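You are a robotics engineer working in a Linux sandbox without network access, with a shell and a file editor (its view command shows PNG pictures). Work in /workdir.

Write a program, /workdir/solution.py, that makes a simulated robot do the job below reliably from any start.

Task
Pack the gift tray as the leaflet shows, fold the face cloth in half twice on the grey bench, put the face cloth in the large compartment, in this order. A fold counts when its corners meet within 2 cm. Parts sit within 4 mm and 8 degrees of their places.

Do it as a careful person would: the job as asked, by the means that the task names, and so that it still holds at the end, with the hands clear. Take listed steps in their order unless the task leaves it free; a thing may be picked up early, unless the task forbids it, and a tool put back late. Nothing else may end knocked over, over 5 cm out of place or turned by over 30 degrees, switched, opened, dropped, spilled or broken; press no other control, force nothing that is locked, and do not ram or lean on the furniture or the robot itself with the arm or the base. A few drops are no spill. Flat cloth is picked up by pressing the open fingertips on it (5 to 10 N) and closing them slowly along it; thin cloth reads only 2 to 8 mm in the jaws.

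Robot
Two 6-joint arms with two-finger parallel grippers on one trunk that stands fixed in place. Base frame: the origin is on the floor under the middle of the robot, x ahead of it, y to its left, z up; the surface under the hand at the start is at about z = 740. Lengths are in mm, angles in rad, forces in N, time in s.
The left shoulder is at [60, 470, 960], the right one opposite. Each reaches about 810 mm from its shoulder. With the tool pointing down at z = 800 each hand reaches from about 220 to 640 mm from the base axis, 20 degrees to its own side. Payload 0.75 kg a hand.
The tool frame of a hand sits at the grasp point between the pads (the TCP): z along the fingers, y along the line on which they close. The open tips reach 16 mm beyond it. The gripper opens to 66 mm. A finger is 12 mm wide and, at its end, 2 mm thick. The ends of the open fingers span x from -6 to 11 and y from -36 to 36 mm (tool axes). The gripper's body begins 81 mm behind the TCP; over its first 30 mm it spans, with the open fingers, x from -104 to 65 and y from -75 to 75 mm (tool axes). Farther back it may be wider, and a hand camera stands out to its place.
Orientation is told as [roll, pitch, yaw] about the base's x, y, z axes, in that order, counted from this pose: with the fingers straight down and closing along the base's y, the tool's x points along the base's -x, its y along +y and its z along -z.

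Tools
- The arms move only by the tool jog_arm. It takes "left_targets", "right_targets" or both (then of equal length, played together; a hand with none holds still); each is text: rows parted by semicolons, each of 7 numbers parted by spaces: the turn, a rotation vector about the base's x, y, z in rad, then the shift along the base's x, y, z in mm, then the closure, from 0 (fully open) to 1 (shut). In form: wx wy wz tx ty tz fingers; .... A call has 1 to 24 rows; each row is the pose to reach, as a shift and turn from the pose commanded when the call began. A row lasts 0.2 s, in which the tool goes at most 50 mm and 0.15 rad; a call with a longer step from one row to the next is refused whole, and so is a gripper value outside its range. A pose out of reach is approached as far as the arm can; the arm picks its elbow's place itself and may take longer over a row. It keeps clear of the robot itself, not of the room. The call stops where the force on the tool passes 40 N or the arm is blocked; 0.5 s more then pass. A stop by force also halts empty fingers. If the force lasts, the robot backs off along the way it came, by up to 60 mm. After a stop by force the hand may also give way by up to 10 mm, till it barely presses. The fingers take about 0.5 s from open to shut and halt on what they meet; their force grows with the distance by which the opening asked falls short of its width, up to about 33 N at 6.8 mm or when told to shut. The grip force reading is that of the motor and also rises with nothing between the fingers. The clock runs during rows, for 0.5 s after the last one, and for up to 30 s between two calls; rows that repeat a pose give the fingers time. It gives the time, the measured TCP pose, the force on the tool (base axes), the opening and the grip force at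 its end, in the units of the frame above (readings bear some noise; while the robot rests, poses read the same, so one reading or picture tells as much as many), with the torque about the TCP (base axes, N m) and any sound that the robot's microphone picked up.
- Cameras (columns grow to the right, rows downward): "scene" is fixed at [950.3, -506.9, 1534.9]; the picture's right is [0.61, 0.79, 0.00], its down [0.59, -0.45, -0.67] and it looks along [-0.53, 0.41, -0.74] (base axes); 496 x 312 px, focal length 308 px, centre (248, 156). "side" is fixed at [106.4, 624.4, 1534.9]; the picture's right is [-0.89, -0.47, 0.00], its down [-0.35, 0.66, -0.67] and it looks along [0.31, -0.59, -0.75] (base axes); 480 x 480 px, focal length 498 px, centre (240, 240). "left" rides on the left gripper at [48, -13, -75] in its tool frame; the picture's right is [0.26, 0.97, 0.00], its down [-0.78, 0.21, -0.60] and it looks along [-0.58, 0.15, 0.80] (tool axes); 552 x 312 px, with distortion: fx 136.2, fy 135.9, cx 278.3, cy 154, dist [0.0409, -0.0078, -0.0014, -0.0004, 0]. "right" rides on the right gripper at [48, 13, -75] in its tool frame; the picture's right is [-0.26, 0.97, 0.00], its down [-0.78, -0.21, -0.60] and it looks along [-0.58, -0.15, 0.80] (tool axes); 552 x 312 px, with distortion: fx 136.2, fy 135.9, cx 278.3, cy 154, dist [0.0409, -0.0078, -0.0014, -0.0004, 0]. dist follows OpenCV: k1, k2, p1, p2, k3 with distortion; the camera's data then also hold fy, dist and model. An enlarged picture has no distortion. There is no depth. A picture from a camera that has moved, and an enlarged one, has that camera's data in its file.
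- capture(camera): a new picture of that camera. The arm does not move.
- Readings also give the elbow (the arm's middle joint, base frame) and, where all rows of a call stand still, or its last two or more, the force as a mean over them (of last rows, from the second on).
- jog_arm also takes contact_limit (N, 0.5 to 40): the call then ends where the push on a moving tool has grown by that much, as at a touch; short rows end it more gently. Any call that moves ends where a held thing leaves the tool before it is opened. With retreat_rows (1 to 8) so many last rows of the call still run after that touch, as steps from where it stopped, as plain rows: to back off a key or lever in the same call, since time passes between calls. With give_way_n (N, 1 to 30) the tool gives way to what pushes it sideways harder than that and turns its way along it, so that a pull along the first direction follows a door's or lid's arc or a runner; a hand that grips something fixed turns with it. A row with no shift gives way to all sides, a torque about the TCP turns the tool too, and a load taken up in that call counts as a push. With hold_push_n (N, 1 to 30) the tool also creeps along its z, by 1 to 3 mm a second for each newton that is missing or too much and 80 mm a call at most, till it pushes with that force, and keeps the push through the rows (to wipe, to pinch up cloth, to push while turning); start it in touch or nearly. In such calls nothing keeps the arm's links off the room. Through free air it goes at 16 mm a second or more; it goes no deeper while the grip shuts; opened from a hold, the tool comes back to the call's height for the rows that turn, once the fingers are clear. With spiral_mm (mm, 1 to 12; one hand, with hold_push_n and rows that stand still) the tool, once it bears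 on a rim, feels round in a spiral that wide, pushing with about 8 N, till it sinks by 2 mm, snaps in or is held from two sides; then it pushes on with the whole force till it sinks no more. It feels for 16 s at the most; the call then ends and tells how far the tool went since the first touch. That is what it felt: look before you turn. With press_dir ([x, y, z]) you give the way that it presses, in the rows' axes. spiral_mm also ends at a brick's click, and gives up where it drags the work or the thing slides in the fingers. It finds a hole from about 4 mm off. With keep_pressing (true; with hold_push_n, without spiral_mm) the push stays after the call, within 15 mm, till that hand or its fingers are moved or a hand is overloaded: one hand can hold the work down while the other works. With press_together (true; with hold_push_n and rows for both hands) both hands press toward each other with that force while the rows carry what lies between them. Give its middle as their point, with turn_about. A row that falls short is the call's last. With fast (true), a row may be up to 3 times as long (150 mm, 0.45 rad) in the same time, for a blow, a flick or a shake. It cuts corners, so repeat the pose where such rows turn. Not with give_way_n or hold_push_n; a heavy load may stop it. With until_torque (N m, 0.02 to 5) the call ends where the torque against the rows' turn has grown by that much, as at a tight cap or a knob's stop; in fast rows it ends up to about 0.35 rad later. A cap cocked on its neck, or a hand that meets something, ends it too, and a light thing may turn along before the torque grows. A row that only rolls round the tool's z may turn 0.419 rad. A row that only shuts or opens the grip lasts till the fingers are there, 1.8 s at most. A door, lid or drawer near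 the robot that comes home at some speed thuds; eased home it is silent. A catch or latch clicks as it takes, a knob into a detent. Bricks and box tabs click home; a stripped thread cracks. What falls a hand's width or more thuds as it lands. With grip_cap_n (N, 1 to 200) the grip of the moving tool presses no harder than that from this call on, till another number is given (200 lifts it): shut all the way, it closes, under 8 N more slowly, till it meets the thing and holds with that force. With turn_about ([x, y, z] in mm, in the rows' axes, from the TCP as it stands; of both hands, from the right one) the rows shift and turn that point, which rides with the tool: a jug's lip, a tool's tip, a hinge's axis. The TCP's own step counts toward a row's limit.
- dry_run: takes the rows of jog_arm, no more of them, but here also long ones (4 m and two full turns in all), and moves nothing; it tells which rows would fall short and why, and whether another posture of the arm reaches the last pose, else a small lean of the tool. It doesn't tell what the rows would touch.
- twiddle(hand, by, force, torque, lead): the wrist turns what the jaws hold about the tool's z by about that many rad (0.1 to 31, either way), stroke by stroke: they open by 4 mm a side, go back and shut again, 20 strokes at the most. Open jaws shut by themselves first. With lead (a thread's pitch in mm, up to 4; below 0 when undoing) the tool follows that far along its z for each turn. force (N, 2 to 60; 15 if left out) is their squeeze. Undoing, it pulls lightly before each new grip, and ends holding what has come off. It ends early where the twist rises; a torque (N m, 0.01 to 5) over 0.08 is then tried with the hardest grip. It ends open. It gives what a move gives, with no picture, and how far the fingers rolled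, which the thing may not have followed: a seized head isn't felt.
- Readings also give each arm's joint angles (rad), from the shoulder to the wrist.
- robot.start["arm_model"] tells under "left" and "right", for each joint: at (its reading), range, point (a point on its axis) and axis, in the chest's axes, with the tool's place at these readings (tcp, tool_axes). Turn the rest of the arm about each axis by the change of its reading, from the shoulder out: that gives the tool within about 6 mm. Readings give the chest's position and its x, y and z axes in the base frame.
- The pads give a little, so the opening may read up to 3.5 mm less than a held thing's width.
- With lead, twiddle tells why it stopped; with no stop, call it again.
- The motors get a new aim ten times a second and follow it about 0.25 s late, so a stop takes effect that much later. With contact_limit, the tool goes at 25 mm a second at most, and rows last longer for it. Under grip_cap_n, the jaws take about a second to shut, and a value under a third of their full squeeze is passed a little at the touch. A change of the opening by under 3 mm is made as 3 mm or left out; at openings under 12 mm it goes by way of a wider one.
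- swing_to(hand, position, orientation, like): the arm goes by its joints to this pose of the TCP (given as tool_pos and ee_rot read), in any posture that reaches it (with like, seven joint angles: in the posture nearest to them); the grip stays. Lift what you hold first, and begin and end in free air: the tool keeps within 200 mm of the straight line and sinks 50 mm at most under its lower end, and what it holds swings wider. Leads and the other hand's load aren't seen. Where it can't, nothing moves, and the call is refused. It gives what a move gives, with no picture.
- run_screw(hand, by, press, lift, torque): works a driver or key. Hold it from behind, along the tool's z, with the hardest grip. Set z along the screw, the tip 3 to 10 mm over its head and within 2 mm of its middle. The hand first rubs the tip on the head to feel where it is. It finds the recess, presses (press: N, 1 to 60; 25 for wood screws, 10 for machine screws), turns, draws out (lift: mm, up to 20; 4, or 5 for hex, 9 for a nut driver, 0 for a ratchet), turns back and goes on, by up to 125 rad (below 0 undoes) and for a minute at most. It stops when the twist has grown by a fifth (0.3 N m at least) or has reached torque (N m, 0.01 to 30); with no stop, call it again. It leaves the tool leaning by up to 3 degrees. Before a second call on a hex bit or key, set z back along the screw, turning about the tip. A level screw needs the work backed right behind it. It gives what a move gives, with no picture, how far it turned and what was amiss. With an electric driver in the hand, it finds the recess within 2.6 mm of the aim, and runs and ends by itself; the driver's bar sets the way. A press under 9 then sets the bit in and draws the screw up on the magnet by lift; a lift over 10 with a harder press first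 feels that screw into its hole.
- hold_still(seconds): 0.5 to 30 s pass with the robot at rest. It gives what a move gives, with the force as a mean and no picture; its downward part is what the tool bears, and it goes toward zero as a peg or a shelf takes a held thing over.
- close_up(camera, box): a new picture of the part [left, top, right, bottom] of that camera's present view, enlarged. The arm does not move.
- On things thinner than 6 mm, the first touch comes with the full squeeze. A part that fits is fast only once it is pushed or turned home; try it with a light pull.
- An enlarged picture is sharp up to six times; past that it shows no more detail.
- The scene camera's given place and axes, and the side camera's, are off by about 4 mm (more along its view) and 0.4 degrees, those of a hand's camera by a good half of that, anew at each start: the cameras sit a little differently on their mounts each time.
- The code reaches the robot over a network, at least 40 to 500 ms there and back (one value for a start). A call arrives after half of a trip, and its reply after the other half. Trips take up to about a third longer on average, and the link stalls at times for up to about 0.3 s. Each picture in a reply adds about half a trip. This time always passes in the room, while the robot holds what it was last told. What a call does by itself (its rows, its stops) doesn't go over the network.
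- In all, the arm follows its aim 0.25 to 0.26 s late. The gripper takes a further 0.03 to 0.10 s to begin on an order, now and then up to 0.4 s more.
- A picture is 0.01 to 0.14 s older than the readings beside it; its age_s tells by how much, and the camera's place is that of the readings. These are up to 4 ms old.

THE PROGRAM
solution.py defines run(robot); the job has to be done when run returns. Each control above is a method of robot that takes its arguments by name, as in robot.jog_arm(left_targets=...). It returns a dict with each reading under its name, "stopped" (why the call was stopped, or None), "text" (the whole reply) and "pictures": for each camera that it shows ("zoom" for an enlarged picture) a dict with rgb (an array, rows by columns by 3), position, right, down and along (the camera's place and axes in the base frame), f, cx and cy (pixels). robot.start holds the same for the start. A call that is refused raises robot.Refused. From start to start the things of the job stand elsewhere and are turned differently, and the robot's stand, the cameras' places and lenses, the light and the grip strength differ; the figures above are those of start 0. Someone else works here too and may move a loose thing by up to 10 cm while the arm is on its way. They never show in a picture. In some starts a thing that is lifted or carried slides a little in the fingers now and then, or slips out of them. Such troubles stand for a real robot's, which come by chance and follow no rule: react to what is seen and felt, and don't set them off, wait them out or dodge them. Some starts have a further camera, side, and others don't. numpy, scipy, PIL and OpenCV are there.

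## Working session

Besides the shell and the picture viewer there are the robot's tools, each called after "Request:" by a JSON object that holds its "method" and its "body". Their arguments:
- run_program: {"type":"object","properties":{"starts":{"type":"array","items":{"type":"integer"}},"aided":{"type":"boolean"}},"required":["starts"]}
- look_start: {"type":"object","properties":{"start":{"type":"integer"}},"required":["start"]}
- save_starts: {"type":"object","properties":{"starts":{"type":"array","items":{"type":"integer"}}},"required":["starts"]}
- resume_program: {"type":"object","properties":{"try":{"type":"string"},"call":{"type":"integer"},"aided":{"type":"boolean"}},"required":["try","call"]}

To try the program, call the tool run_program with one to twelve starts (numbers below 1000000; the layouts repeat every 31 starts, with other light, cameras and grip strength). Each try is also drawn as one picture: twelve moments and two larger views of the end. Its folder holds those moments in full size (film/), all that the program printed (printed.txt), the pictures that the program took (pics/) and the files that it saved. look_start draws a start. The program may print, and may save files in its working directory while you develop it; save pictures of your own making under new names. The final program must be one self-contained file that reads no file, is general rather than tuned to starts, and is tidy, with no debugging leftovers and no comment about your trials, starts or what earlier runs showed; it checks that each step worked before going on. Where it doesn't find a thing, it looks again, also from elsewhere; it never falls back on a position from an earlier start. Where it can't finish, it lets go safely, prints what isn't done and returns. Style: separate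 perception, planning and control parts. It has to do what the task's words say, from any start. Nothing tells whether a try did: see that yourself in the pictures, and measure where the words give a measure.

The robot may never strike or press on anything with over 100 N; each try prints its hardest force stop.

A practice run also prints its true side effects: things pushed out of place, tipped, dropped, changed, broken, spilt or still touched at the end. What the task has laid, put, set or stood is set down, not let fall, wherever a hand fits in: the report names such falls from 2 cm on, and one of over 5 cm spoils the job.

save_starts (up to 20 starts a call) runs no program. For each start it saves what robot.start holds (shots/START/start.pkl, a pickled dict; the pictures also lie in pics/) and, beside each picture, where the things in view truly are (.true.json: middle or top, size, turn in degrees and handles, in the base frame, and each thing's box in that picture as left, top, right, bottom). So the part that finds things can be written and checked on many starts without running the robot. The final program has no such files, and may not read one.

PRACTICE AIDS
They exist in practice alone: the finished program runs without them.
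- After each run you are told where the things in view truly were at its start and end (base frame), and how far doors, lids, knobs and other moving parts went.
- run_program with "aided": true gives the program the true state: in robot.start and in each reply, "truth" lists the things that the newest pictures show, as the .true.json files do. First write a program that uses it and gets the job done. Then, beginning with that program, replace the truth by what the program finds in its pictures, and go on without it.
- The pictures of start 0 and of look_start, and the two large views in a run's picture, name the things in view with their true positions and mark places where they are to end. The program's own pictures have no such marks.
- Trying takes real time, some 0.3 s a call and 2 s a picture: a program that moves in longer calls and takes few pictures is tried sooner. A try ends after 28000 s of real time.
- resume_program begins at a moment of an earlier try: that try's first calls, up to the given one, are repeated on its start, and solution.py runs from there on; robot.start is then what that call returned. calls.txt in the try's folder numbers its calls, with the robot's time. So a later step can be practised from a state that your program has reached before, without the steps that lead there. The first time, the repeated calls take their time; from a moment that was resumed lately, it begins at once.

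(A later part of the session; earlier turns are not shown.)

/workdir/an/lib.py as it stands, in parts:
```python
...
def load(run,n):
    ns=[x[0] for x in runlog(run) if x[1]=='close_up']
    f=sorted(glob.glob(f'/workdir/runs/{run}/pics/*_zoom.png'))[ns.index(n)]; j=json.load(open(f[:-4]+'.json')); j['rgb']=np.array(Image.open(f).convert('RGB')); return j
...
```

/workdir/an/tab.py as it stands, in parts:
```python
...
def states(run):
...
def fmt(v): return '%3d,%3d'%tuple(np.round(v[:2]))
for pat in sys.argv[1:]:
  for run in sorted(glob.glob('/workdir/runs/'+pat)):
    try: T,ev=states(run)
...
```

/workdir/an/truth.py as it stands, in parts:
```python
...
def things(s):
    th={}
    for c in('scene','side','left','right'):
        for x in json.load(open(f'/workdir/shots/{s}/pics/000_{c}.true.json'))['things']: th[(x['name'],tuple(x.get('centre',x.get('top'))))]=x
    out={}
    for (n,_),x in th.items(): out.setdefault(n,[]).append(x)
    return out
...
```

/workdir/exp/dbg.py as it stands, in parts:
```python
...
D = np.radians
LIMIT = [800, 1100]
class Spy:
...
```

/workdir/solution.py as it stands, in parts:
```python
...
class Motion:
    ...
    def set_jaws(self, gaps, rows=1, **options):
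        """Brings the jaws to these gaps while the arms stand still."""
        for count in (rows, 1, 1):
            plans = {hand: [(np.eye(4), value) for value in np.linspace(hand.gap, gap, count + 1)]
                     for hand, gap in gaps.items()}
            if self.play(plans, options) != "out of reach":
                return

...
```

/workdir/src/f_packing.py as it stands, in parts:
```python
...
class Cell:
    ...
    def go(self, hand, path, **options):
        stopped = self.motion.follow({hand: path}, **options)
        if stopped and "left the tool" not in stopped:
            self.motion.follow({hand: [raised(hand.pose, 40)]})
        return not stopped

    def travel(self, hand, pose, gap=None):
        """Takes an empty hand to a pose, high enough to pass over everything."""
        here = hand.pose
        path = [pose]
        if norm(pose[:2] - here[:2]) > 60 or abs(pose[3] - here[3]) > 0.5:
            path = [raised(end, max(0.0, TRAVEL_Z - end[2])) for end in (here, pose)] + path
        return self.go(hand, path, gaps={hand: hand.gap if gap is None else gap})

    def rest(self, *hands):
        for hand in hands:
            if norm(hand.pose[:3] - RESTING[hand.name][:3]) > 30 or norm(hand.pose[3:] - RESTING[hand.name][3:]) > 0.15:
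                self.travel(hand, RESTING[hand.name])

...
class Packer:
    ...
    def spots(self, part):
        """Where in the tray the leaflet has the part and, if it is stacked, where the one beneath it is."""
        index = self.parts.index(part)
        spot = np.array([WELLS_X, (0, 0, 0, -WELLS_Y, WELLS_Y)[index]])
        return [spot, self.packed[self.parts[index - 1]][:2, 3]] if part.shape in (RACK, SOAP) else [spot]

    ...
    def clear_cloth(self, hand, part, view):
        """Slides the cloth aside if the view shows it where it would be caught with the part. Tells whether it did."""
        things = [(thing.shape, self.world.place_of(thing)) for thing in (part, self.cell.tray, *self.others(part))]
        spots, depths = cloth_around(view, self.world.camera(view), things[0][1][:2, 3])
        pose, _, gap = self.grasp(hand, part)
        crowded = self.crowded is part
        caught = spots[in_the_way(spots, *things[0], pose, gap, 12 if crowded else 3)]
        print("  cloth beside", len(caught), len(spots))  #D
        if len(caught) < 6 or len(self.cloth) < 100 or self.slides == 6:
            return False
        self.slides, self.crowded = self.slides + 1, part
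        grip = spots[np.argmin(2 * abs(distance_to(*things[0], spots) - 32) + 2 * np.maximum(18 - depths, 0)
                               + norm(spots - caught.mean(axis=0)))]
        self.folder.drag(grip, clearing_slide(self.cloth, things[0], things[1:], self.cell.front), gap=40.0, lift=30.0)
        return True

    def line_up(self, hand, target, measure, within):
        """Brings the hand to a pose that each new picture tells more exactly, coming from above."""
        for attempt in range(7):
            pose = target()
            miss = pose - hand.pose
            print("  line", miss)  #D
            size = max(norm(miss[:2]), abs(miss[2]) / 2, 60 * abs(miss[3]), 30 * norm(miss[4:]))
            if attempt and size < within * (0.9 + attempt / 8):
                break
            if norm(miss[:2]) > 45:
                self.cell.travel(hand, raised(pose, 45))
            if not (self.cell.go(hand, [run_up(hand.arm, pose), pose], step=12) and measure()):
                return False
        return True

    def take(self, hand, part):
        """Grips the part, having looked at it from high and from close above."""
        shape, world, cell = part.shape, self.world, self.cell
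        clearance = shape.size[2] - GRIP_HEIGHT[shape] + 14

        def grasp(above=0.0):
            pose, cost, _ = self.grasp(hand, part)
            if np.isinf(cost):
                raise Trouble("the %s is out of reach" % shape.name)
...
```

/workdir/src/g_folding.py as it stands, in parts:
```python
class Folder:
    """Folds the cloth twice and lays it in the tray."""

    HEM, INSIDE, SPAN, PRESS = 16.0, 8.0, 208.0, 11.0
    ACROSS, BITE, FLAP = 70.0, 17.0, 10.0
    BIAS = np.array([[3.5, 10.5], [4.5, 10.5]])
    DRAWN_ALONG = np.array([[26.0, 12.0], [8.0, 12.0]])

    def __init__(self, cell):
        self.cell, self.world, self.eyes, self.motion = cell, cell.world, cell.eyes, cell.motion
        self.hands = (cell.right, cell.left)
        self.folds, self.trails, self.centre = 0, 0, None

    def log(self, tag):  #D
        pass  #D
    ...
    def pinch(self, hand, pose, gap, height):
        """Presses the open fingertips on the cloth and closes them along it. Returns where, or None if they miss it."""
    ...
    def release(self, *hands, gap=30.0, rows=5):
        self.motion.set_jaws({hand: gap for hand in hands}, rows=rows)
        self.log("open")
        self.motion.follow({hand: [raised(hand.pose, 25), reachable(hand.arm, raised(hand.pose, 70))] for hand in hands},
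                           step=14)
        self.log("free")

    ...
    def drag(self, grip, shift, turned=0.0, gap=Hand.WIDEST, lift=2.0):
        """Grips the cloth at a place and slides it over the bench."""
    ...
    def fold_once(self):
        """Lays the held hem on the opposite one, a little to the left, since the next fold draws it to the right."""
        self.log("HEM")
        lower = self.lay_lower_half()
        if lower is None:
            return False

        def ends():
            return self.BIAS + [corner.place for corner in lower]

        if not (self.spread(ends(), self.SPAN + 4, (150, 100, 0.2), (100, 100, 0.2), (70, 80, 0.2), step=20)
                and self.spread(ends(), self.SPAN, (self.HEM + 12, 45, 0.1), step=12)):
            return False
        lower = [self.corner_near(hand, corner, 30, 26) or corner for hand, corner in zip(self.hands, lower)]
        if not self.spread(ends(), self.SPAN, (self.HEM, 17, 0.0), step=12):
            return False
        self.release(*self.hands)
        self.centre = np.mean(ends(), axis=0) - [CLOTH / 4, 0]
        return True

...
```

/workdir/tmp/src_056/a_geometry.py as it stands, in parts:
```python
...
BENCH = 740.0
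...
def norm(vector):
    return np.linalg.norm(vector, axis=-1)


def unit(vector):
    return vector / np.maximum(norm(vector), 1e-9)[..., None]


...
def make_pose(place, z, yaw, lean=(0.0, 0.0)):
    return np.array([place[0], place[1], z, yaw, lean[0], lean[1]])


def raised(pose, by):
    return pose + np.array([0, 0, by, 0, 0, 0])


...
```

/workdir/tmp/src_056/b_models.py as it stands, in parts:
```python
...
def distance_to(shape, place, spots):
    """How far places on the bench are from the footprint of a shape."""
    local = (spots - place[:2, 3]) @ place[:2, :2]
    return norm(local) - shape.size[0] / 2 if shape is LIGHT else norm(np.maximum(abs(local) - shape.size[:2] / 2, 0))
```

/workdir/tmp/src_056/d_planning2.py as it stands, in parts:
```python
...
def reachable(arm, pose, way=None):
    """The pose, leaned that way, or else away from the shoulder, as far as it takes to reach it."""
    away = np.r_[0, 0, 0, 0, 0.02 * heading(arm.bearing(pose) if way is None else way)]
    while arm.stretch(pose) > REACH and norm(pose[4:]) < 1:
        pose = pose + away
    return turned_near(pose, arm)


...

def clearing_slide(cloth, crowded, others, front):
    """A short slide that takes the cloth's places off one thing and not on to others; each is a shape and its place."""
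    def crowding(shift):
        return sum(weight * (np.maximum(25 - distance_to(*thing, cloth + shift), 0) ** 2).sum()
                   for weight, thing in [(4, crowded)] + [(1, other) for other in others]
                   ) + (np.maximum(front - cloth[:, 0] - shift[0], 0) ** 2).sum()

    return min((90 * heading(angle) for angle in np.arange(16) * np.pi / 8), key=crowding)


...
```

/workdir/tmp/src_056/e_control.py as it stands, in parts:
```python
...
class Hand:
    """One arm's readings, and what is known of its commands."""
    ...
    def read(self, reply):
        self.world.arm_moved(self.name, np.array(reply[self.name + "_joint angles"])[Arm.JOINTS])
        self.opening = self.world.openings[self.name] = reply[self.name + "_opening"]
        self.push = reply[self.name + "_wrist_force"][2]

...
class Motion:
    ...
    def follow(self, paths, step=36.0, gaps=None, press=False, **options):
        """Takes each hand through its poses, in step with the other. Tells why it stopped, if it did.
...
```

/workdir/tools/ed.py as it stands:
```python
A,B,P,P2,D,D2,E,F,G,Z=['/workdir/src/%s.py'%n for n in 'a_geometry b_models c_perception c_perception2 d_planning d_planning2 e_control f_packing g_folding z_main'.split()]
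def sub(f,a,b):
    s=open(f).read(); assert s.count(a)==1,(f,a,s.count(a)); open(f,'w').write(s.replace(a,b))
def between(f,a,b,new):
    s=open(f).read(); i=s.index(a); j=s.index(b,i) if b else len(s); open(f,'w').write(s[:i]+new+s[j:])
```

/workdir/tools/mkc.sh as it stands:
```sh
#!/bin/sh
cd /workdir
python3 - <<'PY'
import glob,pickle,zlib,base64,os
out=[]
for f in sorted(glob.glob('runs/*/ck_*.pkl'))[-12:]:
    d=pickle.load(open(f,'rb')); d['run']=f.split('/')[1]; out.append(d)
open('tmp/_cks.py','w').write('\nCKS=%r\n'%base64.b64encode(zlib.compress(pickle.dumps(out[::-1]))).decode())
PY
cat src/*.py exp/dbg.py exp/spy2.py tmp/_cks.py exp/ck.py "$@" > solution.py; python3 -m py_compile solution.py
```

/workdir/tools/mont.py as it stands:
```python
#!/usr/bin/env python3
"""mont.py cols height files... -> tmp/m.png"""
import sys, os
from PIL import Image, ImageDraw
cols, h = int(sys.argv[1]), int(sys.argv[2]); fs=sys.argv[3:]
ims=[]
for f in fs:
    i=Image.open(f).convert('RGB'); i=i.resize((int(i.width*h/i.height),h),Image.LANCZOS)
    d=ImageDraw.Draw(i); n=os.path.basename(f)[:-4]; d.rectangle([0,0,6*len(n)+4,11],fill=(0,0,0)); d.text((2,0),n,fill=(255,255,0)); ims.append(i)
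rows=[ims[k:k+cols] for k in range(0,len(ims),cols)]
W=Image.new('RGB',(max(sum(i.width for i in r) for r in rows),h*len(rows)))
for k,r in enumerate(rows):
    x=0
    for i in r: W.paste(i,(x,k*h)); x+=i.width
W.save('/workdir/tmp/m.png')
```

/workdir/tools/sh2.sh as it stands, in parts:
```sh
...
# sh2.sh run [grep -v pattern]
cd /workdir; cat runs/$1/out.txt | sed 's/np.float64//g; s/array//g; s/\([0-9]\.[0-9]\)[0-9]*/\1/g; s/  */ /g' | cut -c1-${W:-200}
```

```bash
cd /workdir; python3 an/tab.py '057*'; for r in runs/057_*; do echo $r $(tail -2 $r/out.txt | cut -c1-60) $(grep -c "^LOST" $r/out.txt) $(grep -c "^FAILED" $r/out.txt) $(grep -c "^pair  " $r/out.txt) $(grep "^HEM\|^STATE0" $r/out.txt | awk '{print $1,$2,$3}'); done
```

```text
057_start31  f1 L  -5,  1 R   2, 11 | pin dy -11 -15 -17 off   9 o 8.3  7.0 |  -4,  2   2, 13   2,  5 S13
057_start33  f1 L  -3,  5 R   6, 13 | pin dy  -8 -13 -12 off  14 o 8.2  7.3
057_start39  f1 L  -7,  1 R   3, 11 | pin dy  -9 -13 -17 off   7 o 8.2  7.4 |  -6,  2   1, 10   1,  2 S11
057_start41  f1 L   4, -9 R  -3,  6 | pin dy -10 -13 -13 off   6 o10.0 10.4 |   4, -8  -7, 18   2,  1 S28 |   4, -3  -7, 18   5, -1 S24
057_start43  f1 L  -8,  5 R   7, 13 | pin dy  -8 -12 -12 off  13 o 7.8  7.0 |  -6,  6   4,  6   1,  3 S10 |  -6,  7   1,  7   3, -1 S12
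057_start44  f1 L   0,  3 R   8, 17 | pin dy -10 -14 -15 off  16 o 7.3  6.2
057_start45  f1 L  -3,  4 R   4, 11 | pin dy -11 -14 -16 off   9 o 7.3  6.6 |  -3,  5   5,  2   3, -6 S13 |  -4,  5   2,  3   5,-10 S17
057_start46  f1 L  -6,  5 R   7, 13 | pin dy -11 -17 -20 off  10 o 8.1  6.8 |  -6,  5   0, 12  -3,  7 S12 |  -5,  8   1, 10  -1,  1 S10
057_start48  f1 L   2, -7 R  -2, 17 | pin dy -11 -15 -20 off  12 o 8.6  6.3 |   2, -6   0,  8   0,  0 S14
057_start52  f1 L  -7, -6 R  -7,  7 | pin dy  -9 -10 -12 off   5 o 8.4  7.2 |  -7, -6  -4, 13   7, -8 S24 |  -6, -5  -9,  9  12,-13 S30
057_start53  f1 L   1, -6 R  -8, 11 | pin dy -11 -12 -16 off   7 o 7.6  6.7 |   2, -5   0, 14   9,  1 S19 |   0, -1  -4, 13   8, -4 S21
057_start68  f1 L  -3,  1 R   2, 14 | pin dy  -9 -11 -17 off   8 o 7.0  5.9 |  -2,  1  -1,  6  -2, -1 S 7 |  -3,  3  -3,  5   1, -7 S13
runs/057_start31 RuntimeError: debug limit real 1106 sim 655 0 0 3 STATE0 n307 t429 HEM n381 t566
runs/057_start33 RuntimeError: debug limit real 1102 sim 760 1 0 2 STATE0 n415 t595 HEM n467 t683
runs/057_start39 RuntimeError: debug limit real 1110 sim 684 2 0 2 STATE0 n473 t524 HEM n530 t598
runs/057_start41 END n446 t634 [537, -293, 748] rel [[4, -3, 6], [-7, 18 real 1050 sim 634 2 0 2 STATE0 n322 t437 HEM n373 t516
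runs/057_start43 END n399 t567 [599, -391, 747] rel [[-6, 7, 7], [1, 7, real 946 sim 567 0 0 2 STATE0 n270 t357 HEM n324 t443
runs/057_start44 RuntimeError: debug limit real 1102 sim 788 0 0 2 STATE0 n360 t621 HEM n412 t716
runs/057_start45 END n410 t566 [594, -237, 747] rel [[-4, 5, 9], [2, 3, real 975 sim 566 0 0 2 STATE0 n285 t363 HEM n334 t441
runs/057_start46 END n409 t578 [551, -292, 747] rel [[-5, 8, 5], [1, 10, real 976 sim 578 0 0 1 STATE0 n305 t412 HEM n336 t457
runs/057_start48 RuntimeError: debug limit real 1101 sim 675 0 0 2 STATE0 n423 t515 HEM n476 t594
runs/057_start52 END n429 t549 [538, -235, 748] rel [[-6, -5, 5], [-9, 9 real 939 sim 549 0 0 1 STATE0 n326 t397 HEM n356 t437
runs/057_start53 END n417 t592 [536, -334, 747] rel [[0, -1, 6], [-4, 13 real 971 sim 592 0 0 2 STATE0 n294 t381 HEM n345 t462
runs/057_start68 RuntimeError: debug limit real 1103 sim 651 0 0 3 STATE0 n290 t400 HEM n363 t525
```

```bash
cd /workdir && sed -i 's/LIMIT = \[800, 1100\]/LIMIT = [800, 1700]/' exp/dbg.py; for s in 41 52 53 46; do echo == $s; awk '/^HEM/{f=1} /^STATE1/{print; exit} f' runs/057_start$s/out.txt | sed 's/np.float64//g; s/array//g; s/\([0-9]\.[0-9]\)[0-9]*/\1/g; s/  */ /g' | grep -v CHECKP | cut -c1-200; done
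```

```text
== 41
HEM n373 t516 [[368, 116, 744], [341, 22, 743], [436, -83, 768], [467, 118, 758]] 0.3 793.0 | l [460.7 114.7 743.4] o4.2 Fz8 | r [428.9 -79.2 763.4] o3.4 Fz-3
spread n375 t519 [[375, 77, 757], [336, -16, 743], [431, -139, 877], [425, 40, 878]] 0.3 878.0 | l [418.3 37.3 861.7] o3.2 Fz-5 | r [ 422.8 -138.1 869. ] o3.2 Fz-5
spread n376 t522 [[487, 102, 823], [482, -162, 830], [497, -141, 1058], [481, 79, 1069]] 0.2 1069.0 | l [ 475.9 75. 1052.5] o3.2 Fz-7 | r [ 488.9 -140.6 1049.7] o3.2 Fz-5
spread n377 t526 [[391, 91, 743], [401, -182, 743], [290, -158, 872], [273, 62, 882]] 0.5 882.0 | l [268.9 57.6 864.5] o3.2 Fz2 | r [ 283.7 -156.9 864.1] o3.2 Fz3
spread n378 t527 [[391, 91, 743], [401, -182, 743], [341, -159, 832], [340, 63, 841]] 0.5 841.0 | l [335.9 59.9 823.6] o3.2 Fz2 | r [ 334.7 -157. 823.7] o3.2 Fz2
 near right [ 407.7 -186. ] [(([ 405.8, -183.3]), (92.7), (0.4))]
 near left [407.7 86. ] [(([396.0, 93.4]), (-175.9), (0.0))]
spread n381 t530 [[393, 91, 743], [395, -183, 743], [344, -144, 828], [335, 72, 837]] 0.5 837.0 | l [330.6 68.5 819.8] o3.2 Fz1 | r [ 337. -142.6 818.9] o3.2 Fz2
spread n382 t532 [[395, 91, 743], [395, -183, 743], [386, -141, 792], [380, 73, 800]] 0.5 800.0 | l [372.8 70. 783.6] o3.2 Fz1 | r [ 379.3 -139.7 784.6] o3.2 Fz1
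 near right [ 405.8 -183.3] [(([ 399.6 , -184.7]), (91.3), (0.4))]
 near left [396.0 93.4] [(([399.4, 94.2]), (-177.5), (0.2))]
spread n385 t534 [[400, 90, 743], [395, -183, 743], [395, -139, 763], [396, 73, 772]] 0.5 772.0 | l [388.1 70. 757.3] o3.2 Fz2 | r [ 387. -138.8 756.1] o3.2 Fz3
open n386 t536 [[400, 90, 743], [394, -185, 743], [394, -153, 765], [404, 80, 758]] 0.5 772.0 | l [388.4 68.8 757.9] o29.8 Fz3 | r [ 387.2 -138.3 755.5] o29.9 Fz2
free n387 t538 [[400, 90, 743], [394, -185, 743], [391, -179, 754], [404, 81, 756]] 0.5 759.0 | l [388.3 71.5 820.6] o29.8 Fz-6 | r [ 387.2 -140.7 821.8] o29.8 Fz-5
 box 38639.0 [141.8 284.0] 1.0
STATE1 n392 t549 [[400, 90, 743], [394, -185, 743], [391, -179, 754], [404, 81, 756]] 0.5 759.0 | l [ 300.8 249. 1030. ] o29.8 Fz2 | r [347.1 -34.6 989.1] o65.8 Fz-5
== 52
HEM n356 t437 [[479, 113, 743], [399, 52, 743], [429, -87, 764], [547, 76, 761]] 0.3 795.0 | l [541.1 75.1 743. ] o2.7 Fz11 | r [421.9 -87.2 758.1] o3.0 Fz-4
spread n358 t440 [[445, 128, 772], [391, 48, 743], [428, -99, 874], [436, 79, 885]] 0.2 885.0 | l [428. 71.5 869.1] o2.3 Fz-1 | r [ 422.1 -102.3 866.2] o2.7 Fz-5
spread n359 t443 [[469, 137, 813], [462, -126, 830], [493, -101, 1061], [480, 118, 1066]] 0.2 1066.0 | l [ 471.8 110.1 1049.3] o2.3 Fz-4 | r [ 489.4 -106.8 1051.8] o2.7 Fz-8
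spread n360 t446 [[401, 134, 743], [364, -119, 743], [290, -112, 874], [277, 107, 884]] 0.5 884.0 | l [270.6 96.3 866. ] o2.3 Fz4 | r [ 284.8 -115.9 864.2] o2.7 Fz3
spread n361 t447 [[401, 135, 743], [364, -119, 743], [340, -119, 835], [340, 107, 841]] 0.5 841.0 | l [335. 96.9 824.6] o2.3 Fz2 | r [ 334.9 -121.4 826.3] o2.7 Fz2
 near right [ 408.0 -149.3] [(([ 374.1, -145.3]), (75.9), (6.3))]
 near left [408.0 122.6] [(([405.0, 131.4]), (-178.7), (0.1))]
spread n364 t450 [[416, 132, 743], [368, -140, 743], [317, -90, 827], [342, 125, 836]] 0.5 836.0 | l [335.2 116.7 818.9] o2.3 Fz2 | r [312.5 -91.5 818.3] o2.7 Fz2
spread n365 t452 [[416, 132, 743], [368, -140, 743], [357, -98, 791], [385, 117, 800]] 0.5 800.0 | l [377.1 109.3 784.3] o2.3 Fz1 | r [351.6 -99.9 784.2] o2.7 Fz2
 near right [ 374.1 -145.3] [(([ 371.3, -144.9]), (80.0), (0.3))]
 near left [405.0 131.4] [(([419.4, 128.5]), (172.5), (0.2))]
spread n368 t454 [[424, 130, 743], [368, -140, 743], [371, -96, 764], [412, 114, 770]] 0.5 770.0 | l [402.6 108.7 755.5] o2.3 Fz2 | r [364.3 -97.4 756.6] o2.7 Fz4
open n369 t456 [[424, 129, 743], [368, -140, 743], [369, -110, 769], [416, 122, 759]] 0.5 772.0 | l [402.7 108.5 755.5] o30.4 Fz2 | r [365.6 -97.3 756.4] o29.6 Fz3
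free n370 t457 [[424, 129, 743], [368, -140, 743], [361, -133, 754], [417, 123, 756]] 0.5 760.0 | l [401. 110.6 819.8] o30.4 Fz-5 | r [365.7 -99.3 820.3] o29.6 Fz-6
 box 39920.0 [145.2 288.7] 0.9
STATE1 n375 t468 [[424, 129, 743], [368, -140, 743], [361, -133, 754], [417, 123, 756]] 0.5 760.0 | r [339.4 -4.6 991.1] o66.1 Fz-5
== 53
HEM n345 t462 [[376, 110, 743], [339, 25, 744], [439, -90, 761], [498, 91, 755]] 0.3 794.0 | l [487.4 95.6 743.7] o3.2 Fz3 | r [426.3 -78.8 759.3] o4.1 Fz-0
spread n347 t465 [[382, 81, 753], [325, -9, 744], [438, -148, 865], [439, 38, 872]] 0.3 872.0 | l [429.4 40.6 859.3] o2.7 Fz-3 | r [ 427. -140.2 860.3] o4.1 Fz-4
spread n348 t468 [[464, 93, 810], [476, -174, 822], [505, -150, 1054], [489, 71, 1069]] 0.2 1069.0 | l [ 481.2 73.1 1055.3] o2.7 Fz-6 | r [ 493.3 -141.9 1048.2] o4.1 Fz-6
spread n349 t471 [[403, 83, 744], [406, -193, 743], [302, -159, 872], [284, 57, 877]] 0.5 877.0 | l [275.9 57.9 863.8] o2.7 Fz3 | r [ 291.2 -154.1 865.6] o4.1 Fz3
spread n350 t473 [[403, 83, 744], [407, -193, 743], [352, -166, 829], [351, 58, 838]] 0.5 838.0 | l [342.8 59.6 824.6] o2.7 Fz1 | r [ 341.3 -159.4 822.2] o4.1 Fz2
 near right [ 414.8 -186. ] [(([ 407.2 , -188.4]), (89.9), (0.6))]
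 near left [414.8 86. ] [(([401.5, 89.8]), (-177.6), (0.2))]
spread n353 t476 [[403, 83, 744], [406, -193, 743], [351, -152, 826], [345, 64, 833]] 0.5 833.0 | l [335.6 65.8 820.8] o2.7 Fz1 | r [ 340.5 -146. 819.6] o4.1 Fz2
spread n354 t478 [[405, 83, 744], [406, -193, 743], [393, -151, 790], [388, 63, 795]] 0.5 795.0 | l [378. 64.8 783.5] o2.7 Fz2 | r [ 381.8 -144.1 784.7] o4.1 Fz1
 near right [ 407.2 -188.4] [(([ 406.9, -188.6]), (91.1), (0.5))]
 near left [401.5 89.8] [(([402.3, 89.7]), (-176.5), (0.1))]
spread n357 t480 [[411, 80, 744], [406, -194, 743], [406, -149, 760], [403, 63, 767]] 0.5 767.0 | l [391.4 64.7 756.7] o2.7 Fz2 | r [ 394. -141.9 757.3] o4.1 Fz2
open n358 t482 [[411, 81, 744], [406, -194, 743], [406, -156, 771], [412, 73, 760]] 0.5 771.0 | l [391.9 65.1 756.4] o29.7 Fz2 | r [ 394. -141.9 756.9] o29.5 Fz2
free n359 t484 [[411, 81, 744], [406, -194, 743], [398, -183, 766], [412, 75, 755]] 0.5 766.0 | l [391.5 67.4 818.7] o29.7 Fz-4 | r [ 393.4 -145.1 822. ] o29.5 Fz-5
 box 38775.0 [141.5 284.6] 1.0
STATE1 n364 t494 [[411, 81, 744], [406, -194, 743], [398, -183, 766], [412, 75, 755]] 0.5 766.0 | l [ 300.3 247.9 1031.2] o29.7 Fz0 | r [352.2 -37.7 989.4] o65.5 Fz-5
== 46
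HEM n336 t457 [[434, 53, 747], [376, -32, 743], [470, -151, 758], [503, 36, 746]] 0.3 796.0 | l [485.7 28.9 743.1] o4.2 Fz11 | r [ 451.1 -148. 761. ] o4.5 Fz1
spread n338 t460 [[428, 55, 758], [376, -32, 743], [447, -138, 872], [443, 42, 866]] 0.2 882.0 | l [423.4 37. 863.6] o4.0 Fz-1 | r [ 425.5 -138.4 869. ] o4.4 Fz-4
spread n339 t464 [[504, 124, 837], [488, -143, 809], [512, -139, 1054], [495, 79, 1057]] 0.2 1065.0 | l [ 475.2 73.8 1053.7] o4.0 Fz-6 | r [ 490.7 -140.9 1049.1] o4.4 Fz-6
spread n340 t467 [[387, 111, 743], [414, -161, 743], [304, -153, 869], [287, 65, 868]] 0.5 879.0 | l [268.2 58.3 863.6] o4.0 Fz4 | r [ 281.9 -153.9 864.2] o4.4 Fz4
spread n341 t468 [[387, 111, 743], [415, -161, 743], [359, -160, 829], [355, 65, 829]] 0.5 839.0 | l [337.8 59.6 824.2] o3.9 Fz2 | r [ 338. -160. 824.6] o4.4 Fz3
 near right [ 408.7 -186. ] [(([ 409.5, -162.1]), (96.7), (0.3))]
 near left [408.7 86. ] [(([383.6, 107.9]), (-173.2), (0.3))]
spread n344 t472 [[395, 114, 743], [404, -162, 743], [362, -127, 823], [339, 88, 825]] 0.5 833.0 | l [322.3 80.9 821. ] o3.9 Fz2 | r [ 340.1 -128. 819. ] o4.4 Fz2
spread n345 t474 [[395, 114, 743], [404, -162, 743], [403, -122, 786], [379, 93, 787]] 0.5 797.0 | l [360.9 86.4 784. ] o3.9 Fz2 | r [ 381. -123.4 784.7] o4.4 Fz2
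 near right [ 409.5 -162.1] [(([ 399.5, -162.5]), (92.5), (0.3))]
 near left [383.6 107.9] [(([390.9, 108.1]), (-177.5), (0.1))]
spread n348 t475 [[405, 112, 743], [404, -158, 743], [408, -120, 756], [398, 92, 758]] 0.5 768.0 | l [379.1 86.7 755.6] o3.9 Fz2 | r [ 385.8 -121.1 755.1] o4.4 Fz2
open n349 t478 [[405, 111, 743], [404, -159, 743], [409, -133, 757], [400, 102, 756]] 0.5 768.0 | l [380.4 85.6 756.1] o29.6 Fz3 | r [ 386.2 -120.3 755.3] o30.0 Fz2
free n350 t479 [[405, 111, 743], [404, -160, 743], [411, -147, 751], [399, 116, 748]] 0.5 761.0 | l [381.2 87.7 820.3] o29.6 Fz-5 | r [ 385.6 -123. 820.2] o30.0 Fz-4
 box 39039.0 [143.4 285.7] 1.0
STATE1 n355 t490 [[405, 111, 743], [404, -160, 743], [411, -147, 751], [399, 116, 748]] 0.5 761.0 | l [ 299.7 251.4 1029.7] o29.6 Fz-1 | r [342.2 -14.7 990.4] o65.7 Fz-7
```

```bash
cd /workdir && cat > an/f1.py <<'EOF'
import sys,glob,re,pickle,numpy as np
sys.argv,pats=sys.argv[:1],sys.argv[1:]
exec(open('an/tab.py').read())
def hands(l):
    return {m[0]:(np.array([float(x) for x in m[1].split()]),float(m[2])) for m in re.findall(r'\| ([lr]) \[([^\]]*)\] o([\d.]+)',l)}
for pat in pats:
  for run in sorted(glob.glob('/workdir/runs/'+pat)):
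    try: T,ev=states(run)
    except Exception: continue
    tags=[e[0] for e in ev]
    if 'STATE1' not in tags: continue
    s1=tags.index('STATE1'); op=max(k for k in range(s1) if tags[k]=='open'); sp=op-1
    C=T[ev[s1][1]][0]; L=np.argsort(C[:,1]); r=L[:2][np.argsort(C[L[:2],2])]; l=L[2:][np.argsort(C[L[2:],2])]; a,d,b,c=l[0],l[1],r[0],r[1]
    S=T[ev[sp][1]][0]; H=hands(ev[sp][2]); B=T[ev[sp-1][1]][0]
    txt=open(run+'/out.txt').read(); seg=txt[:txt.index(ev[sp][2])]
    near={h:re.findall(r'near %s .*?\[\(array\(\[ *([-\d.]+) *, *([-\d.]+)'%h,seg) for h in('left','right')}
    eL=np.array(near['left'][-1],float)-B[a,:2]; eR=np.array(near['right'][-1],float)-B[b,:2]
    hl=H['l'][0]-[*eL,0]; hr=H['r'][0]-[*eR,0]
    print('%-11s L %s R %s| left o%.1f flag %s over %s lowmove %s | right o%.1f flag %s over %s lowmove %s| span %d hem %d z %d %d'%(run[-11:],fmt(C[d]-C[a]),fmt(C[c]-C[b]),H['l'][1],'%3d,%3d,%3d'%tuple(S[d]-hl),fmt(C[d]-hl),fmt(C[a]-B[a]),H['r'][1],'%3d,%3d,%3d'%tuple(S[c]-hr),fmt(C[c]-hr),fmt(C[b]-B[b]),np.linalg.norm((hl-hr)[:2]),np.linalg.norm((C[d]-C[c])[:2]),C[d,2]-740,C[c,2]-740))
EOF
python3 an/f1.py '052*' '054*' '057*'
```

```text
052_start10 L  -5,  1 R   9,  7| left o4.0 flag  13,  2,  8 over  14, 30 lowmove   1,  0 | right o3.0 flag  13, -5,  7 over  27,-35 lowmove   3,  1| span 204 hem 267 z 13 14
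052_start12 L  -3,  5 R   2, 10| left o3.2 flag  10,  0, 15 over  15, 27 lowmove   1, -1 | right o2.8 flag  12, -3,  6 over  19,-30 lowmove   1,  0| span 211 hem 267 z 13 10
052_start13 L  -7,  5 R   9,  9| left o2.8 flag  13,  0,  9 over  12, 28 lowmove   1, -2 | right o3.0 flag  11, -1,  6 over  25,-30 lowmove   1,  1| span 210 hem 268 z 13 14
052_start16 L  -3,  7 R   1, 15| left o2.8 flag   5,  2, 14 over  21, 27 lowmove   5, -5 | right o2.8 flag  11, -2,  7 over  15,-28 lowmove   0,  0| span 209 hem 264 z 13 11
052_start17 L  -7, -9 R  -5, 17| left o3.8 flag  14,  2, -6 over  16, 14 lowmove   3, -3 | right o3.6 flag   9, -4,  2 over  11,-26 lowmove   2,  0| span 206 hem 246 z 11 27
052_start18 L  31,106 R  92,-91| left o4.0 flag  43,136,-10 over  43,138 lowmove   0,  0 | right o3.2 flag 125,-34,  6 over 131,-43 lowmove   0,  0| span 97 hem 258 z 3 4
052_start19 L  -2,  7 R  -5, 11| left o3.4 flag  10,  0, 13 over  17, 28 lowmove   1, -3 | right o3.5 flag   8, -1,  3 over  10,-29 lowmove   0,  0| span 211 hem 269 z 13 9
052_start20 L   8, -4 R  13,  8| left o4.6 flag  11,  3,  7 over  23, 23 lowmove   0,  0 | right o2.9 flag  12,  0,  5 over  33,-32 lowmove   2,  2| span 207 hem 262 z 14 10
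052_start25 L  -1, -4 R   5, 14| left o3.8 flag  12,  0,  9 over  16, 22 lowmove   1, -1 | right o3.8 flag   9, -2,  5 over  22,-26 lowmove   1,  1| span 210 hem 258 z 15 20
052_start30 L  -4,  8 R  -2, 17| left o3.2 flag   4,  2, 18 over  17, 28 lowmove   1, -2 | right o3.0 flag   9, -2,  8 over  10,-24 lowmove   0,  0| span 213 hem 266 z 13 12
054_start32 L  -1, -1 R   0,  7| left o3.4 flag  11,  4, 14 over  16, 27 lowmove   4, -1 | right o3.7 flag  18,  0,  0 over  20,-33 lowmove  -1,  0| span 206 hem 266 z 12 13
054_start34 L  -4, -3 R  -2,  7| left o3.1 flag   1,  1, 17 over  14, 23 lowmove   2, -1 | right o3.1 flag  12, -2,  7 over  13,-32 lowmove   0,  1| span 210 hem 265 z 15 12
054_start35 L  -4, -1 R  -1,  8| left o2.4 flag   7,  4, 14 over  18, 24 lowmove   6, -3 | right o3.1 flag  12, -3,  7 over  15,-32 lowmove   0,  2| span 206 hem 262 z 15 12
054_start36 L  -5, -3 R   5, 20| left o2.8 flag   2,  4, 13 over  15, 22 lowmove   5, -1 | right o2.8 flag  11, -1,  9 over  21,-21 lowmove   0,  0| span 207 hem 251 z 19 11
054_start38 L  -5, -4 R  -4,  8| left o3.1 flag   8,  4, 21 over  16, 21 lowmove   3, -1 | right o3.4 flag   7, -3,  7 over   9,-34 lowmove  -2,  0| span 205 hem 261 z 17 11
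054_start42 L  -5, -1 R  -1,  7| left o2.7 flag   9,  5, 12 over  14, 24 lowmove   7, -3 | right o4.1 flag   9, -3,  7 over  16,-34 lowmove   0,  0| span 205 hem 264 z 15 13
054_start47 L  -4,  0 R  -4, 13| left o3.0 flag   7,  4, 13 over  21, 24 lowmove  10, -4 | right o3.4 flag  11, -2, 10 over  12,-30 lowmove   0, -1| span 205 hem 259 z 13 25
054_start49 L  -4,-11 R  -9,  6| left o4.2 flag  14,  2, 13 over  25, 12 lowmove   9, -4 | right o2.9 flag   9, -2,  7 over   3,-35 lowmove   0,  1| span 206 hem 255 z 16 14
054_start50 L  -6,  0 R   0,  5| left o2.8 flag   5,  3, 16 over  18, 22 lowmove   5, -2 | right o3.4 flag   9, -4,  8 over  12,-34 lowmove   1,  3| span 208 hem 264 z 15 12
054_start51 L  -3, -5 R -10,  7| left o3.0 flag   7,  6, 16 over  15, 22 lowmove   3, -3 | right o2.9 flag   9, -3, 11 over   7,-34 lowmove   0,  1| span 204 hem 260 z 17 17
054_start61 L -11,-15 R  -5,  8| left o4.3 flag   2,-22, 12 over   8, -3 lowmove   4, -2 | right o2.8 flag  13, -1,  4 over  15,-21 lowmove   2, -1| span 234 hem 253 z 17 14
057_start31 L  -5,  1 R   2, 11| left o3.8 flag   0,  2, 17 over   9, 26 lowmove   4,  0 | right o4.8 flag  15, -1,  1 over  19,-30 lowmove   1,  2| span 207 hem 264 z 15 10
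057_start33 L  -3,  5 R   6, 13| left o2.6 flag   6,  3, 15 over  19, 23 lowmove   8, -5 | right o3.0 flag  12, -4,  8 over  16,-30 lowmove  -1,  1| span 208 hem 261 z 14 15
057_start39 L  -7,  1 R   3, 11| left o2.7 flag   9,  4, 10 over   6, 24 lowmove   2, -2 | right o3.9 flag  19, -2,  1 over  17,-34 lowmove   0, -1| span 205 hem 264 z 14 10
057_start41 L   4, -9 R  -3,  6| left o3.2 flag  12,  6, 14 over  20, 14 lowmove   5, -1 | right o3.2 flag  12, -1,  6 over   9,-42 lowmove  -1, -2| span 203 hem 260 z 16 14
057_start43 L  -8,  5 R   7, 13| left o2.7 flag   4,  3, 16 over  16, 22 lowmove   7, -3 | right o3.8 flag  11, -2,  8 over  13,-30 lowmove  -1,  2| span 209 hem 261 z 15 15
057_start44 L   0,  3 R   8, 17| left o2.7 flag   4,  5, 18 over  15, 24 lowmove   5, -2 | right o2.7 flag  17, -2, 12 over  22,-26 lowmove   0,  1| span 209 hem 259 z 16 9
057_start45 L  -3,  4 R   4, 11| left o2.4 flag   5,  4, 14 over  19, 23 lowmove   8, -5 | right o4.9 flag  10, -3,  6 over  13,-34 lowmove  -1,  0| span 207 hem 264 z 13 14
057_start46 L  -6,  5 R   7, 13| left o3.9 flag  14,  0,  2 over  16, 23 lowmove  10, -3 | right o4.4 flag  17,  0,  0 over  21,-26 lowmove   0,  2| span 213 hem 263 z 8 11
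057_start48 L   2, -7 R  -2, 17| left o2.5 flag  10,  6, 14 over  14, 18 lowmove   3,  0 | right o2.7 flag  15, -2, 11 over  14,-25 lowmove   0,  0| span 206 hem 250 z 14 26
057_start52 L  -7, -6 R  -7,  7| left o2.3 flag  12,  1, 14 over  18, 11 lowmove   8, -3 | right o2.7 flag  10, -3,  7 over   0,-41 lowmove   0,  0| span 208 hem 262 z 16 14
057_start53 L   1, -6 R  -8, 11| left o2.7 flag   8,  5, 10 over  18, 17 lowmove   6, -2 | right o4.1 flag  12, -2,  2 over   5,-37 lowmove   0, -1| span 204 hem 258 z 15 26
057_start68 L  -3,  1 R   2, 14| left o2.5 flag   5,  1, 13 over  20, 18 lowmove   6, -5 | right o3.1 flag  11, -3,  8 over   9,-34 lowmove   0,  0| span 206 hem 259 z 12 17
```

```bash
cd /workdir && cat > tmp/e.py <<'EOF'
from ed import *
sub(G,'BIAS = np.array([[3.5, 10.5], [4.5, 10.5]])','BIAS = np.array([[6.5, 9.5], [-4.5, 9.5]])')
sub(G,'''        """Lays the held hem on the opposite one, a little to the left, since the next fold draws it to the right."""''',
'''        """Lays the held hem on the opposite one, swung a little to the left.

        The inner layer has the shorter way round the next fold, and would otherwise stand out after it.
        """''')
EOF
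PYTHONPATH=tools python3 tmp/e.py; ls runs/054_start40 | head -40; ls shots | head -50 | tr '\n' ' '
```

```text
calls.txt
f001_001.jpg
f002_002.jpg
f009_003.jpg
f011_004.jpg
f021_005.jpg
f036_006.jpg
f041_007.jpg
f055_008.jpg
f060_009.jpg
f076_010.jpg
f081_011.jpg
f097_012.jpg
f102_013.jpg
f120_014.jpg
f125_015.jpg
f128_016.jpg
f130_017.jpg
film
film.png
fits.pkl
log.pkl
out.txt
pics
printed.txt
solution.py
0 1 10 11 12 13 14 15 16 17 18 19 2 20 21 22 23 24 25 26 27 28 29 3 30 4 5 6 7 8 9 
```

```bash
cd /workdir && python3 tools/mont.py 2 420 runs/054_start40/f021_005.jpg runs/054_start40/f041_007.jpg runs/054_start40/f060_009.jpg shots/9/pics/000_scene.png; python3 - <<'EOF'
import json,glob,numpy as np
for s in range(31):
    f=glob.glob('/workdir/shots/%d/pics/000_scene.true.json'%s) or glob.glob('/workdir/shots/%d/*scene*.true.json'%s)
    T=json.load(open(f[0])); T=T if isinstance(T,list) else T.get('things',T)
    c=[t for t in T if t['name']=='face cloth']
    if not c: print(s,'-'); continue
    C=np.array(c[0]['own_corners'])[:,:2]; m=np.array(c[0]['centre'][:2])
    d=sorted((int(np.linalg.norm(np.array(t['centre'][:2])-m)),t['name'][-5:]) for t in T if t['name'] in('soap dish','slatted rack','guest soap','tea light'))
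    print(s,m,d[:2],end=' | ' if s%2==0 else '\n')
EOF
```

```text
0 [447. -53.] [(193, ' dish'), (268, ' soap')] | 1 [ 504. -153.] [(267, ' dish'), (304, 'light')]
2 [439. -68.] [(246, ' soap'), (329, ' dish')] | 3 [471.  20.] [(236, 'light'), (259, 'light')]
4 [416. -56.] [(187, 'light'), (229, ' soap')] | 5 [427. -80.] [(174, ' dish'), (204, 'light')]
6 [460. -46.] [(198, ' dish'), (327, ' soap')] | 7 [445.  32.] [(207, ' dish'), (229, ' rack')]
8 [ 431. -125.] [(150, ' dish'), (154, 'light')] | 9 [490. -44.] [(106, ' dish'), (186, ' soap')]
10 [441. -60.] [(184, ' dish'), (351, 'light')] | 11 [566. -45.] [(215, 'light'), (225, ' dish')]
12 [ 522. -113.] [(148, 'light'), (190, ' dish')] | 13 [ 408. -130.] [(145, 'light'), (281, ' dish')]
14 [582.   5.] [(175, ' dish'), (280, 'light')] | 15 [430. -28.] [(221, ' dish'), (239, 'light')]
16 [519. -56.] [(166, ' dish'), (236, 'light')] | 17 [512. -18.] [(175, ' rack'), (188, ' dish')]
18 [419. -99.] [(245, ' dish'), (274, ' soap')] | 19 [ 503. -129.] [(220, ' soap'), (248, ' dish')]
20 [401. -76.] [(199, ' soap'), (261, 'light')] | 21 [446.  37.] [(173, 'light'), (241, ' soap')]
22 [431. -80.] [(209, 'light'), (283, ' soap')] | 23 [ 507. -135.] [(141, 'light'), (191, ' dish')]
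24 [469. -65.] [(169, ' rack'), (224, ' soap')] | 25 [406.  72.] [(132, 'light'), (228, 'light')]
26 [546. -63.] [(228, ' dish'), (301, ' soap')] | 27 [559. -83.] [(250, ' dish'), (278, ' soap')]
28 [459. -34.] [(242, ' soap'), (316, ' rack')] | 29 [ 491. -111.] [(182, ' soap'), (348, 'light')]
30 [537. -23.] [(138, 'light'), (233, ' soap')] | 
```

View /workdir/tmp/m.png

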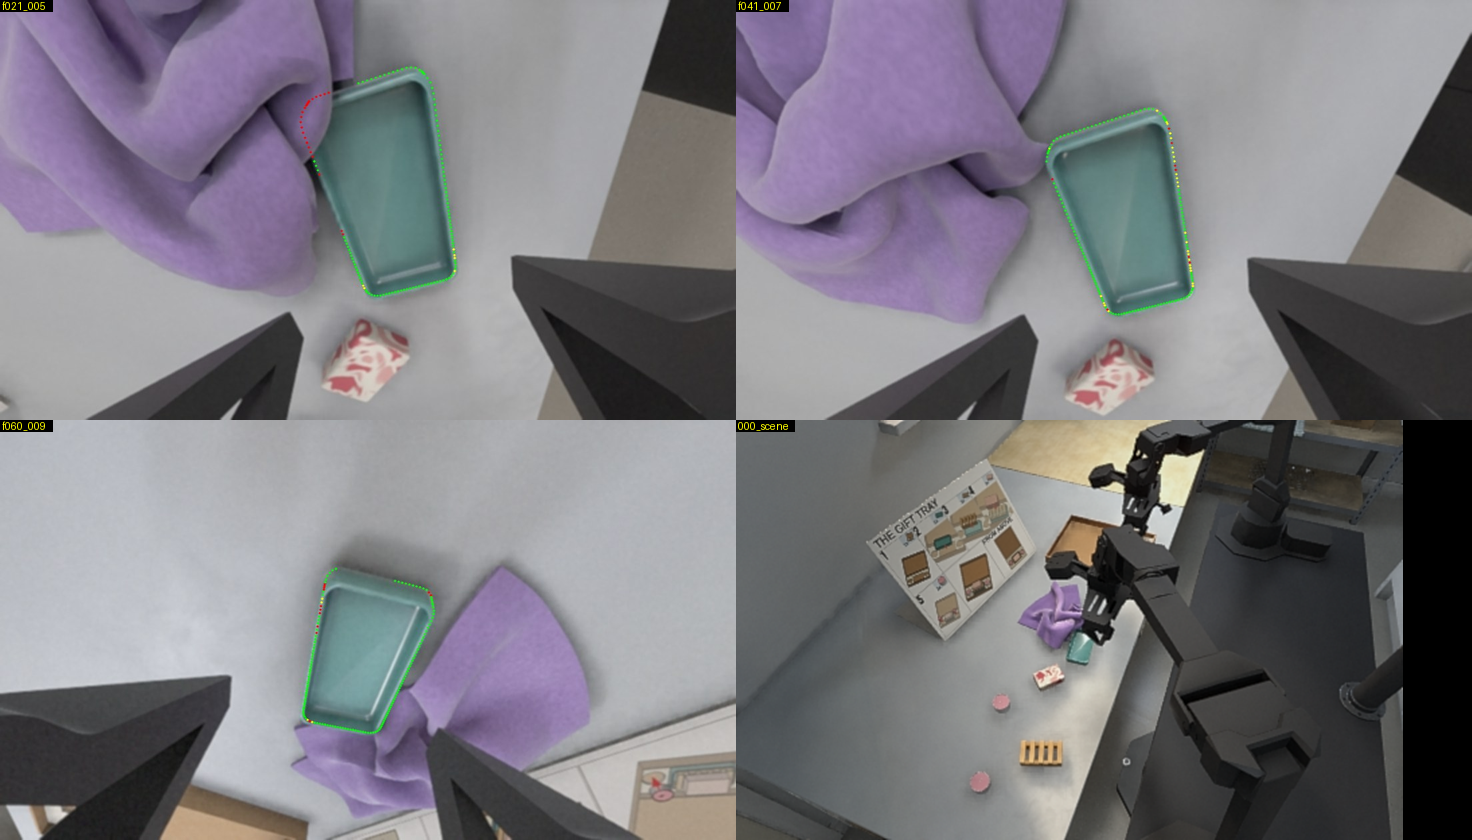

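```bash
cd /workdir && ls -d runs/*start9; for r in runs/*start9; do python3 - $r <<'EOF'
import sys,pickle,numpy as np
try: log=pickle.load(open(sys.argv[1]+'/log.pkl','rb'))
except Exception: sys.exit()
last=None; k=0
print(sys.argv[1])
for n,name,a,r in log[:130]:
    T={x['name']:x for x in r.get('truth') or []}
    if 'soap dish' in T and 'face cloth' in T and 'right_tool_pos' in r:
        cur=np.r_[T['soap dish']['centre'],T['face cloth']['centre']]
        if last is None or abs(cur-last).max()>12:
            print(n,cur.astype(int),T['face cloth']['top_z'],'R',np.round(r['right_tool_pos']),r['right_opening'],'L',np.round(r['left_tool_pos']),r['left_opening']); last=cur; k+=1
            if k>12: break
EOF
done
```

```text
runs/051_start9
runs/052_start9
runs/053_start9
runs/051_start9
3 [407  22 749 490 -44 761] 797.0 R [ 333. -122. 1027.] 66.0 L [ 301.  251. 1037.] 66.0
36 [ 386 -345  797  456 -281  770] 808.0 R [ 386. -344.  816.] 57.1 L [ 302.  250. 1036.] 66.0
38 [ 383 -352  766  456 -285  765] 794.0 R [ 383. -352.  784.] 57.1 L [ 302.  250. 1036.] 66.0
41 [ 382 -353  781  464 -287  765] 796.0 R [ 382. -352.  799.] 57.1 L [ 302.  250. 1036.] 66.0
43 [ 388 -351  768  465 -287  765] 795.0 R [ 389. -351.  786.] 57.1 L [ 302.  250. 1036.] 66.0
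47 [ 388 -354  805  468 -288  765] 795.0 R [ 388. -353.  824.] 57.1 L [ 302.  250. 1036.] 66.0
49 [ 388 -350  767  468 -287  765] 794.0 R [ 388. -349.  785.] 57.1 L [ 302.  250. 1036.] 66.0
55 [ 392 -354  806  472 -288  765] 796.0 R [ 393. -353.  824.] 57.1 L [ 302.  250. 1035.] 66.0
57 [ 390 -351  767  472 -288  765] 795.0 R [ 390. -351.  785.] 57.1 L [ 302.  250. 1035.] 66.0
62 [ 394 -355  781  480 -288  765] 795.0 R [ 395. -354.  799.] 57.1 L [ 302.  250. 1035.] 66.0
64 [ 400 -354  768  480 -288  765] 794.0 R [ 400. -354.  786.] 57.1 L [ 302.  250. 1035.] 66.0
69 [ 401 -356  781  488 -289  765] 795.0 R [ 402. -355.  799.] 57.1 L [ 302.  250. 1036.] 66.0
71 [ 409 -349  768  489 -290  765] 793.0 R [ 409. -349.  786.] 57.1 L [ 302.  250. 1036.] 66.0
runs/052_start9
3 [407  22 749 490 -44 761] 797.0 R [ 333. -122. 1027.] 66.0 L [ 301.  251. 1037.] 66.0
35 [413  19 749 510 -59 757] 798.0 R [522. -50. 774.] 4.8 L [ 302.  250. 1036.] 66.0
54 [419   9 749 519 -83 753] 785.0 R [504. -84. 767.] 7.1 L [ 302.  250. 1035.] 66.0
73 [456  -4 749 552 -80 754] 788.0 R [528. -68. 776.] 11.6 L [ 302.  250. 1035.] 66.0
74 [446  10 749 551 -78 752] 787.0 R [529. -70. 770.] 60.2 L [ 302.  250. 1035.] 66.0
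90 [487  -5 749 574 -77 753] 785.0 R [545. -66. 788.] 5.1 L [ 302.  250. 1034.] 66.0
114 [ 345  -97  797  495 -115  754] 807.0 R [ 304. -288. 1054.] 66.0 L [348. -89. 818.] 57.1
116 [ 344  -99  765  495 -116  750] 778.0 R [ 304. -288. 1054.] 66.0 L [346. -91. 786.] 57.1
117 [ 343 -100  752  495 -116  749] 771.0 R [ 304. -288. 1054.] 66.0 L [346. -92. 773.] 57.1
runs/053_start9
3 [407  22 749 490 -44 761] 797.0 R [ 333. -122. 1027.] 66.0 L [ 301.  251. 1036.] 66.0
34 [413  18 749 532 -45 759] 794.0 R [542. -24. 784.] 6.1 L [ 303.  251. 1035.] 66.0
57 [473   9 749 572 -44 757] 791.0 R [550. -14. 779.] 9.5 L [ 303.  251. 1034.] 66.0
81 [345 -74 797 490 -84 756] 802.0 R [ 306. -291. 1051.] 66.0 L [348. -68. 813.] 57.1
83 [348 -74 765 490 -84 752] 794.0 R [ 306. -291. 1051.] 66.0 L [351. -67. 780.] 57.1
84 [348 -73 752 490 -84 752] 791.0 R [ 306. -291. 1051.] 66.0 L [350. -67. 767.] 57.1
102 [375 -61 749 511 -84 753] 789.0 R [480. -70. 774.] 4.1 L [ 302.  250. 1057.] 66.0
124 [449 -63 749 558 -77 754] 789.0 R [528. -97. 779.] 5.8 L [ 302.  251. 1059.] 66.0
```

```bash
cd /workdir && cat > tmp/e.py <<'EOF'
from ed import *
between(F,'''        self.slides, self.crowded = self.slides + 1, part
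''','''    def line_up(''','''        self.slides, self.crowded = self.slides + 1, part
        costs = 2 * np.maximum(18 - depths, 0) + norm(spots - caught.mean(axis=0))
        slide = clearing_slide(self.cloth, things[0], things[1:], self.cell.front, self.cell.far)
        pin = pinning_pose(self.cell.left.arm, *things[0])
        apart = (norm(spots - pin[:2]) > 135) & (spots[:, 1] < pin[1] - 95)
        if crowded and apart.any() and norm(pin[4:]) < 0.7:
            self.unhook(pin, spots[apart][np.argmin(costs[apart])])
        else:
            grip = spots[np.argmin(costs + 2 * abs(distance_to(*things[0], spots) - 32))]
            self.folder.drag(grip, slide, gap=40.0, lift=30.0)
        return True

    def unhook(self, pin, grip):
        """Holds a part down with the left hand while the right one pulls off the cloth that is caught on it."""
        cell, left, right = self.cell, self.cell.left, self.cell.right
        cell.rest(right)
        cell.travel(left, pin, 0.0)
        self.motion.follow({left: [raised(pin, BENCH - 6 - pin[2])]}, step=7, contact_limit=12)
        pose, away = reachable(right.arm, make_pose(grip, BENCH + 12, 0.3, (0, 0.22))), unit(grip - pin[:2])
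        cell.travel(right, raised(pose, 70), Hand.WIDEST)
        if self.folder.pinch(right, pose, 44.0, 10.0) is not None:
            for far, height in ((70, 150), (70, 35)):
                cell.go(right, [reachable(right.arm, make_pose(grip + far * away, BENCH + height, 0.3, (0, 0.22)))], step=14)
                self.folder.log("pulled")  #D
        self.folder.release(right, gap=60.0)
        cell.go(left, [raised(left.pose, 60)], step=20)
        cell.rest(right, left)

''')
sub(D2,'''def clearing_slide(cloth, crowded, others, front):''','''def pinning_pose(arm, shape, place):
    """The pose of the left hand above the left end of a part, leaning so as to leave room on its right."""
    end = place[:2, 3] + 0.6 * (shape.size[0] - shape.size[1]) * np.sign(place[1, 0]) * place[:2, 0]
    return reachable(arm, make_pose(end, BENCH + shape.size[2] + 14, -0.3, (0, -0.5)))


def clearing_slide(cloth, crowded, others, front, far):''')
sub(D2,'''                   ) + (np.maximum(front - cloth[:, 0] - shift[0], 0) ** 2).sum()
''','''                   ) + (np.maximum(abs(cloth[:, 0] + shift[0] - (front + far) / 2) - (far - front) / 2, 0) ** 2).sum()
''')
EOF
PYTHONPATH=tools python3 tmp/e.py; tools/mkc.sh exp/g1.py
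```

```text
(no output)
```

```bash
cd /workdir && cat > tmp/e.py <<'EOF'
from ed import *
sub(F,'''        cell.go(left, [raised(left.pose, 60)], step=20)
''','''        cell.go(left, [raised(left.pose, 60)], step=20)
        self.motion.set_jaws({left: Hand.WIDEST})
''')
EOF
PYTHONPATH=tools python3 tmp/e.py; tools/mkc.sh exp/g1.py; python3 -m pyflakes solution.py 2>/dev/null | head
```

```text
(no output)
```

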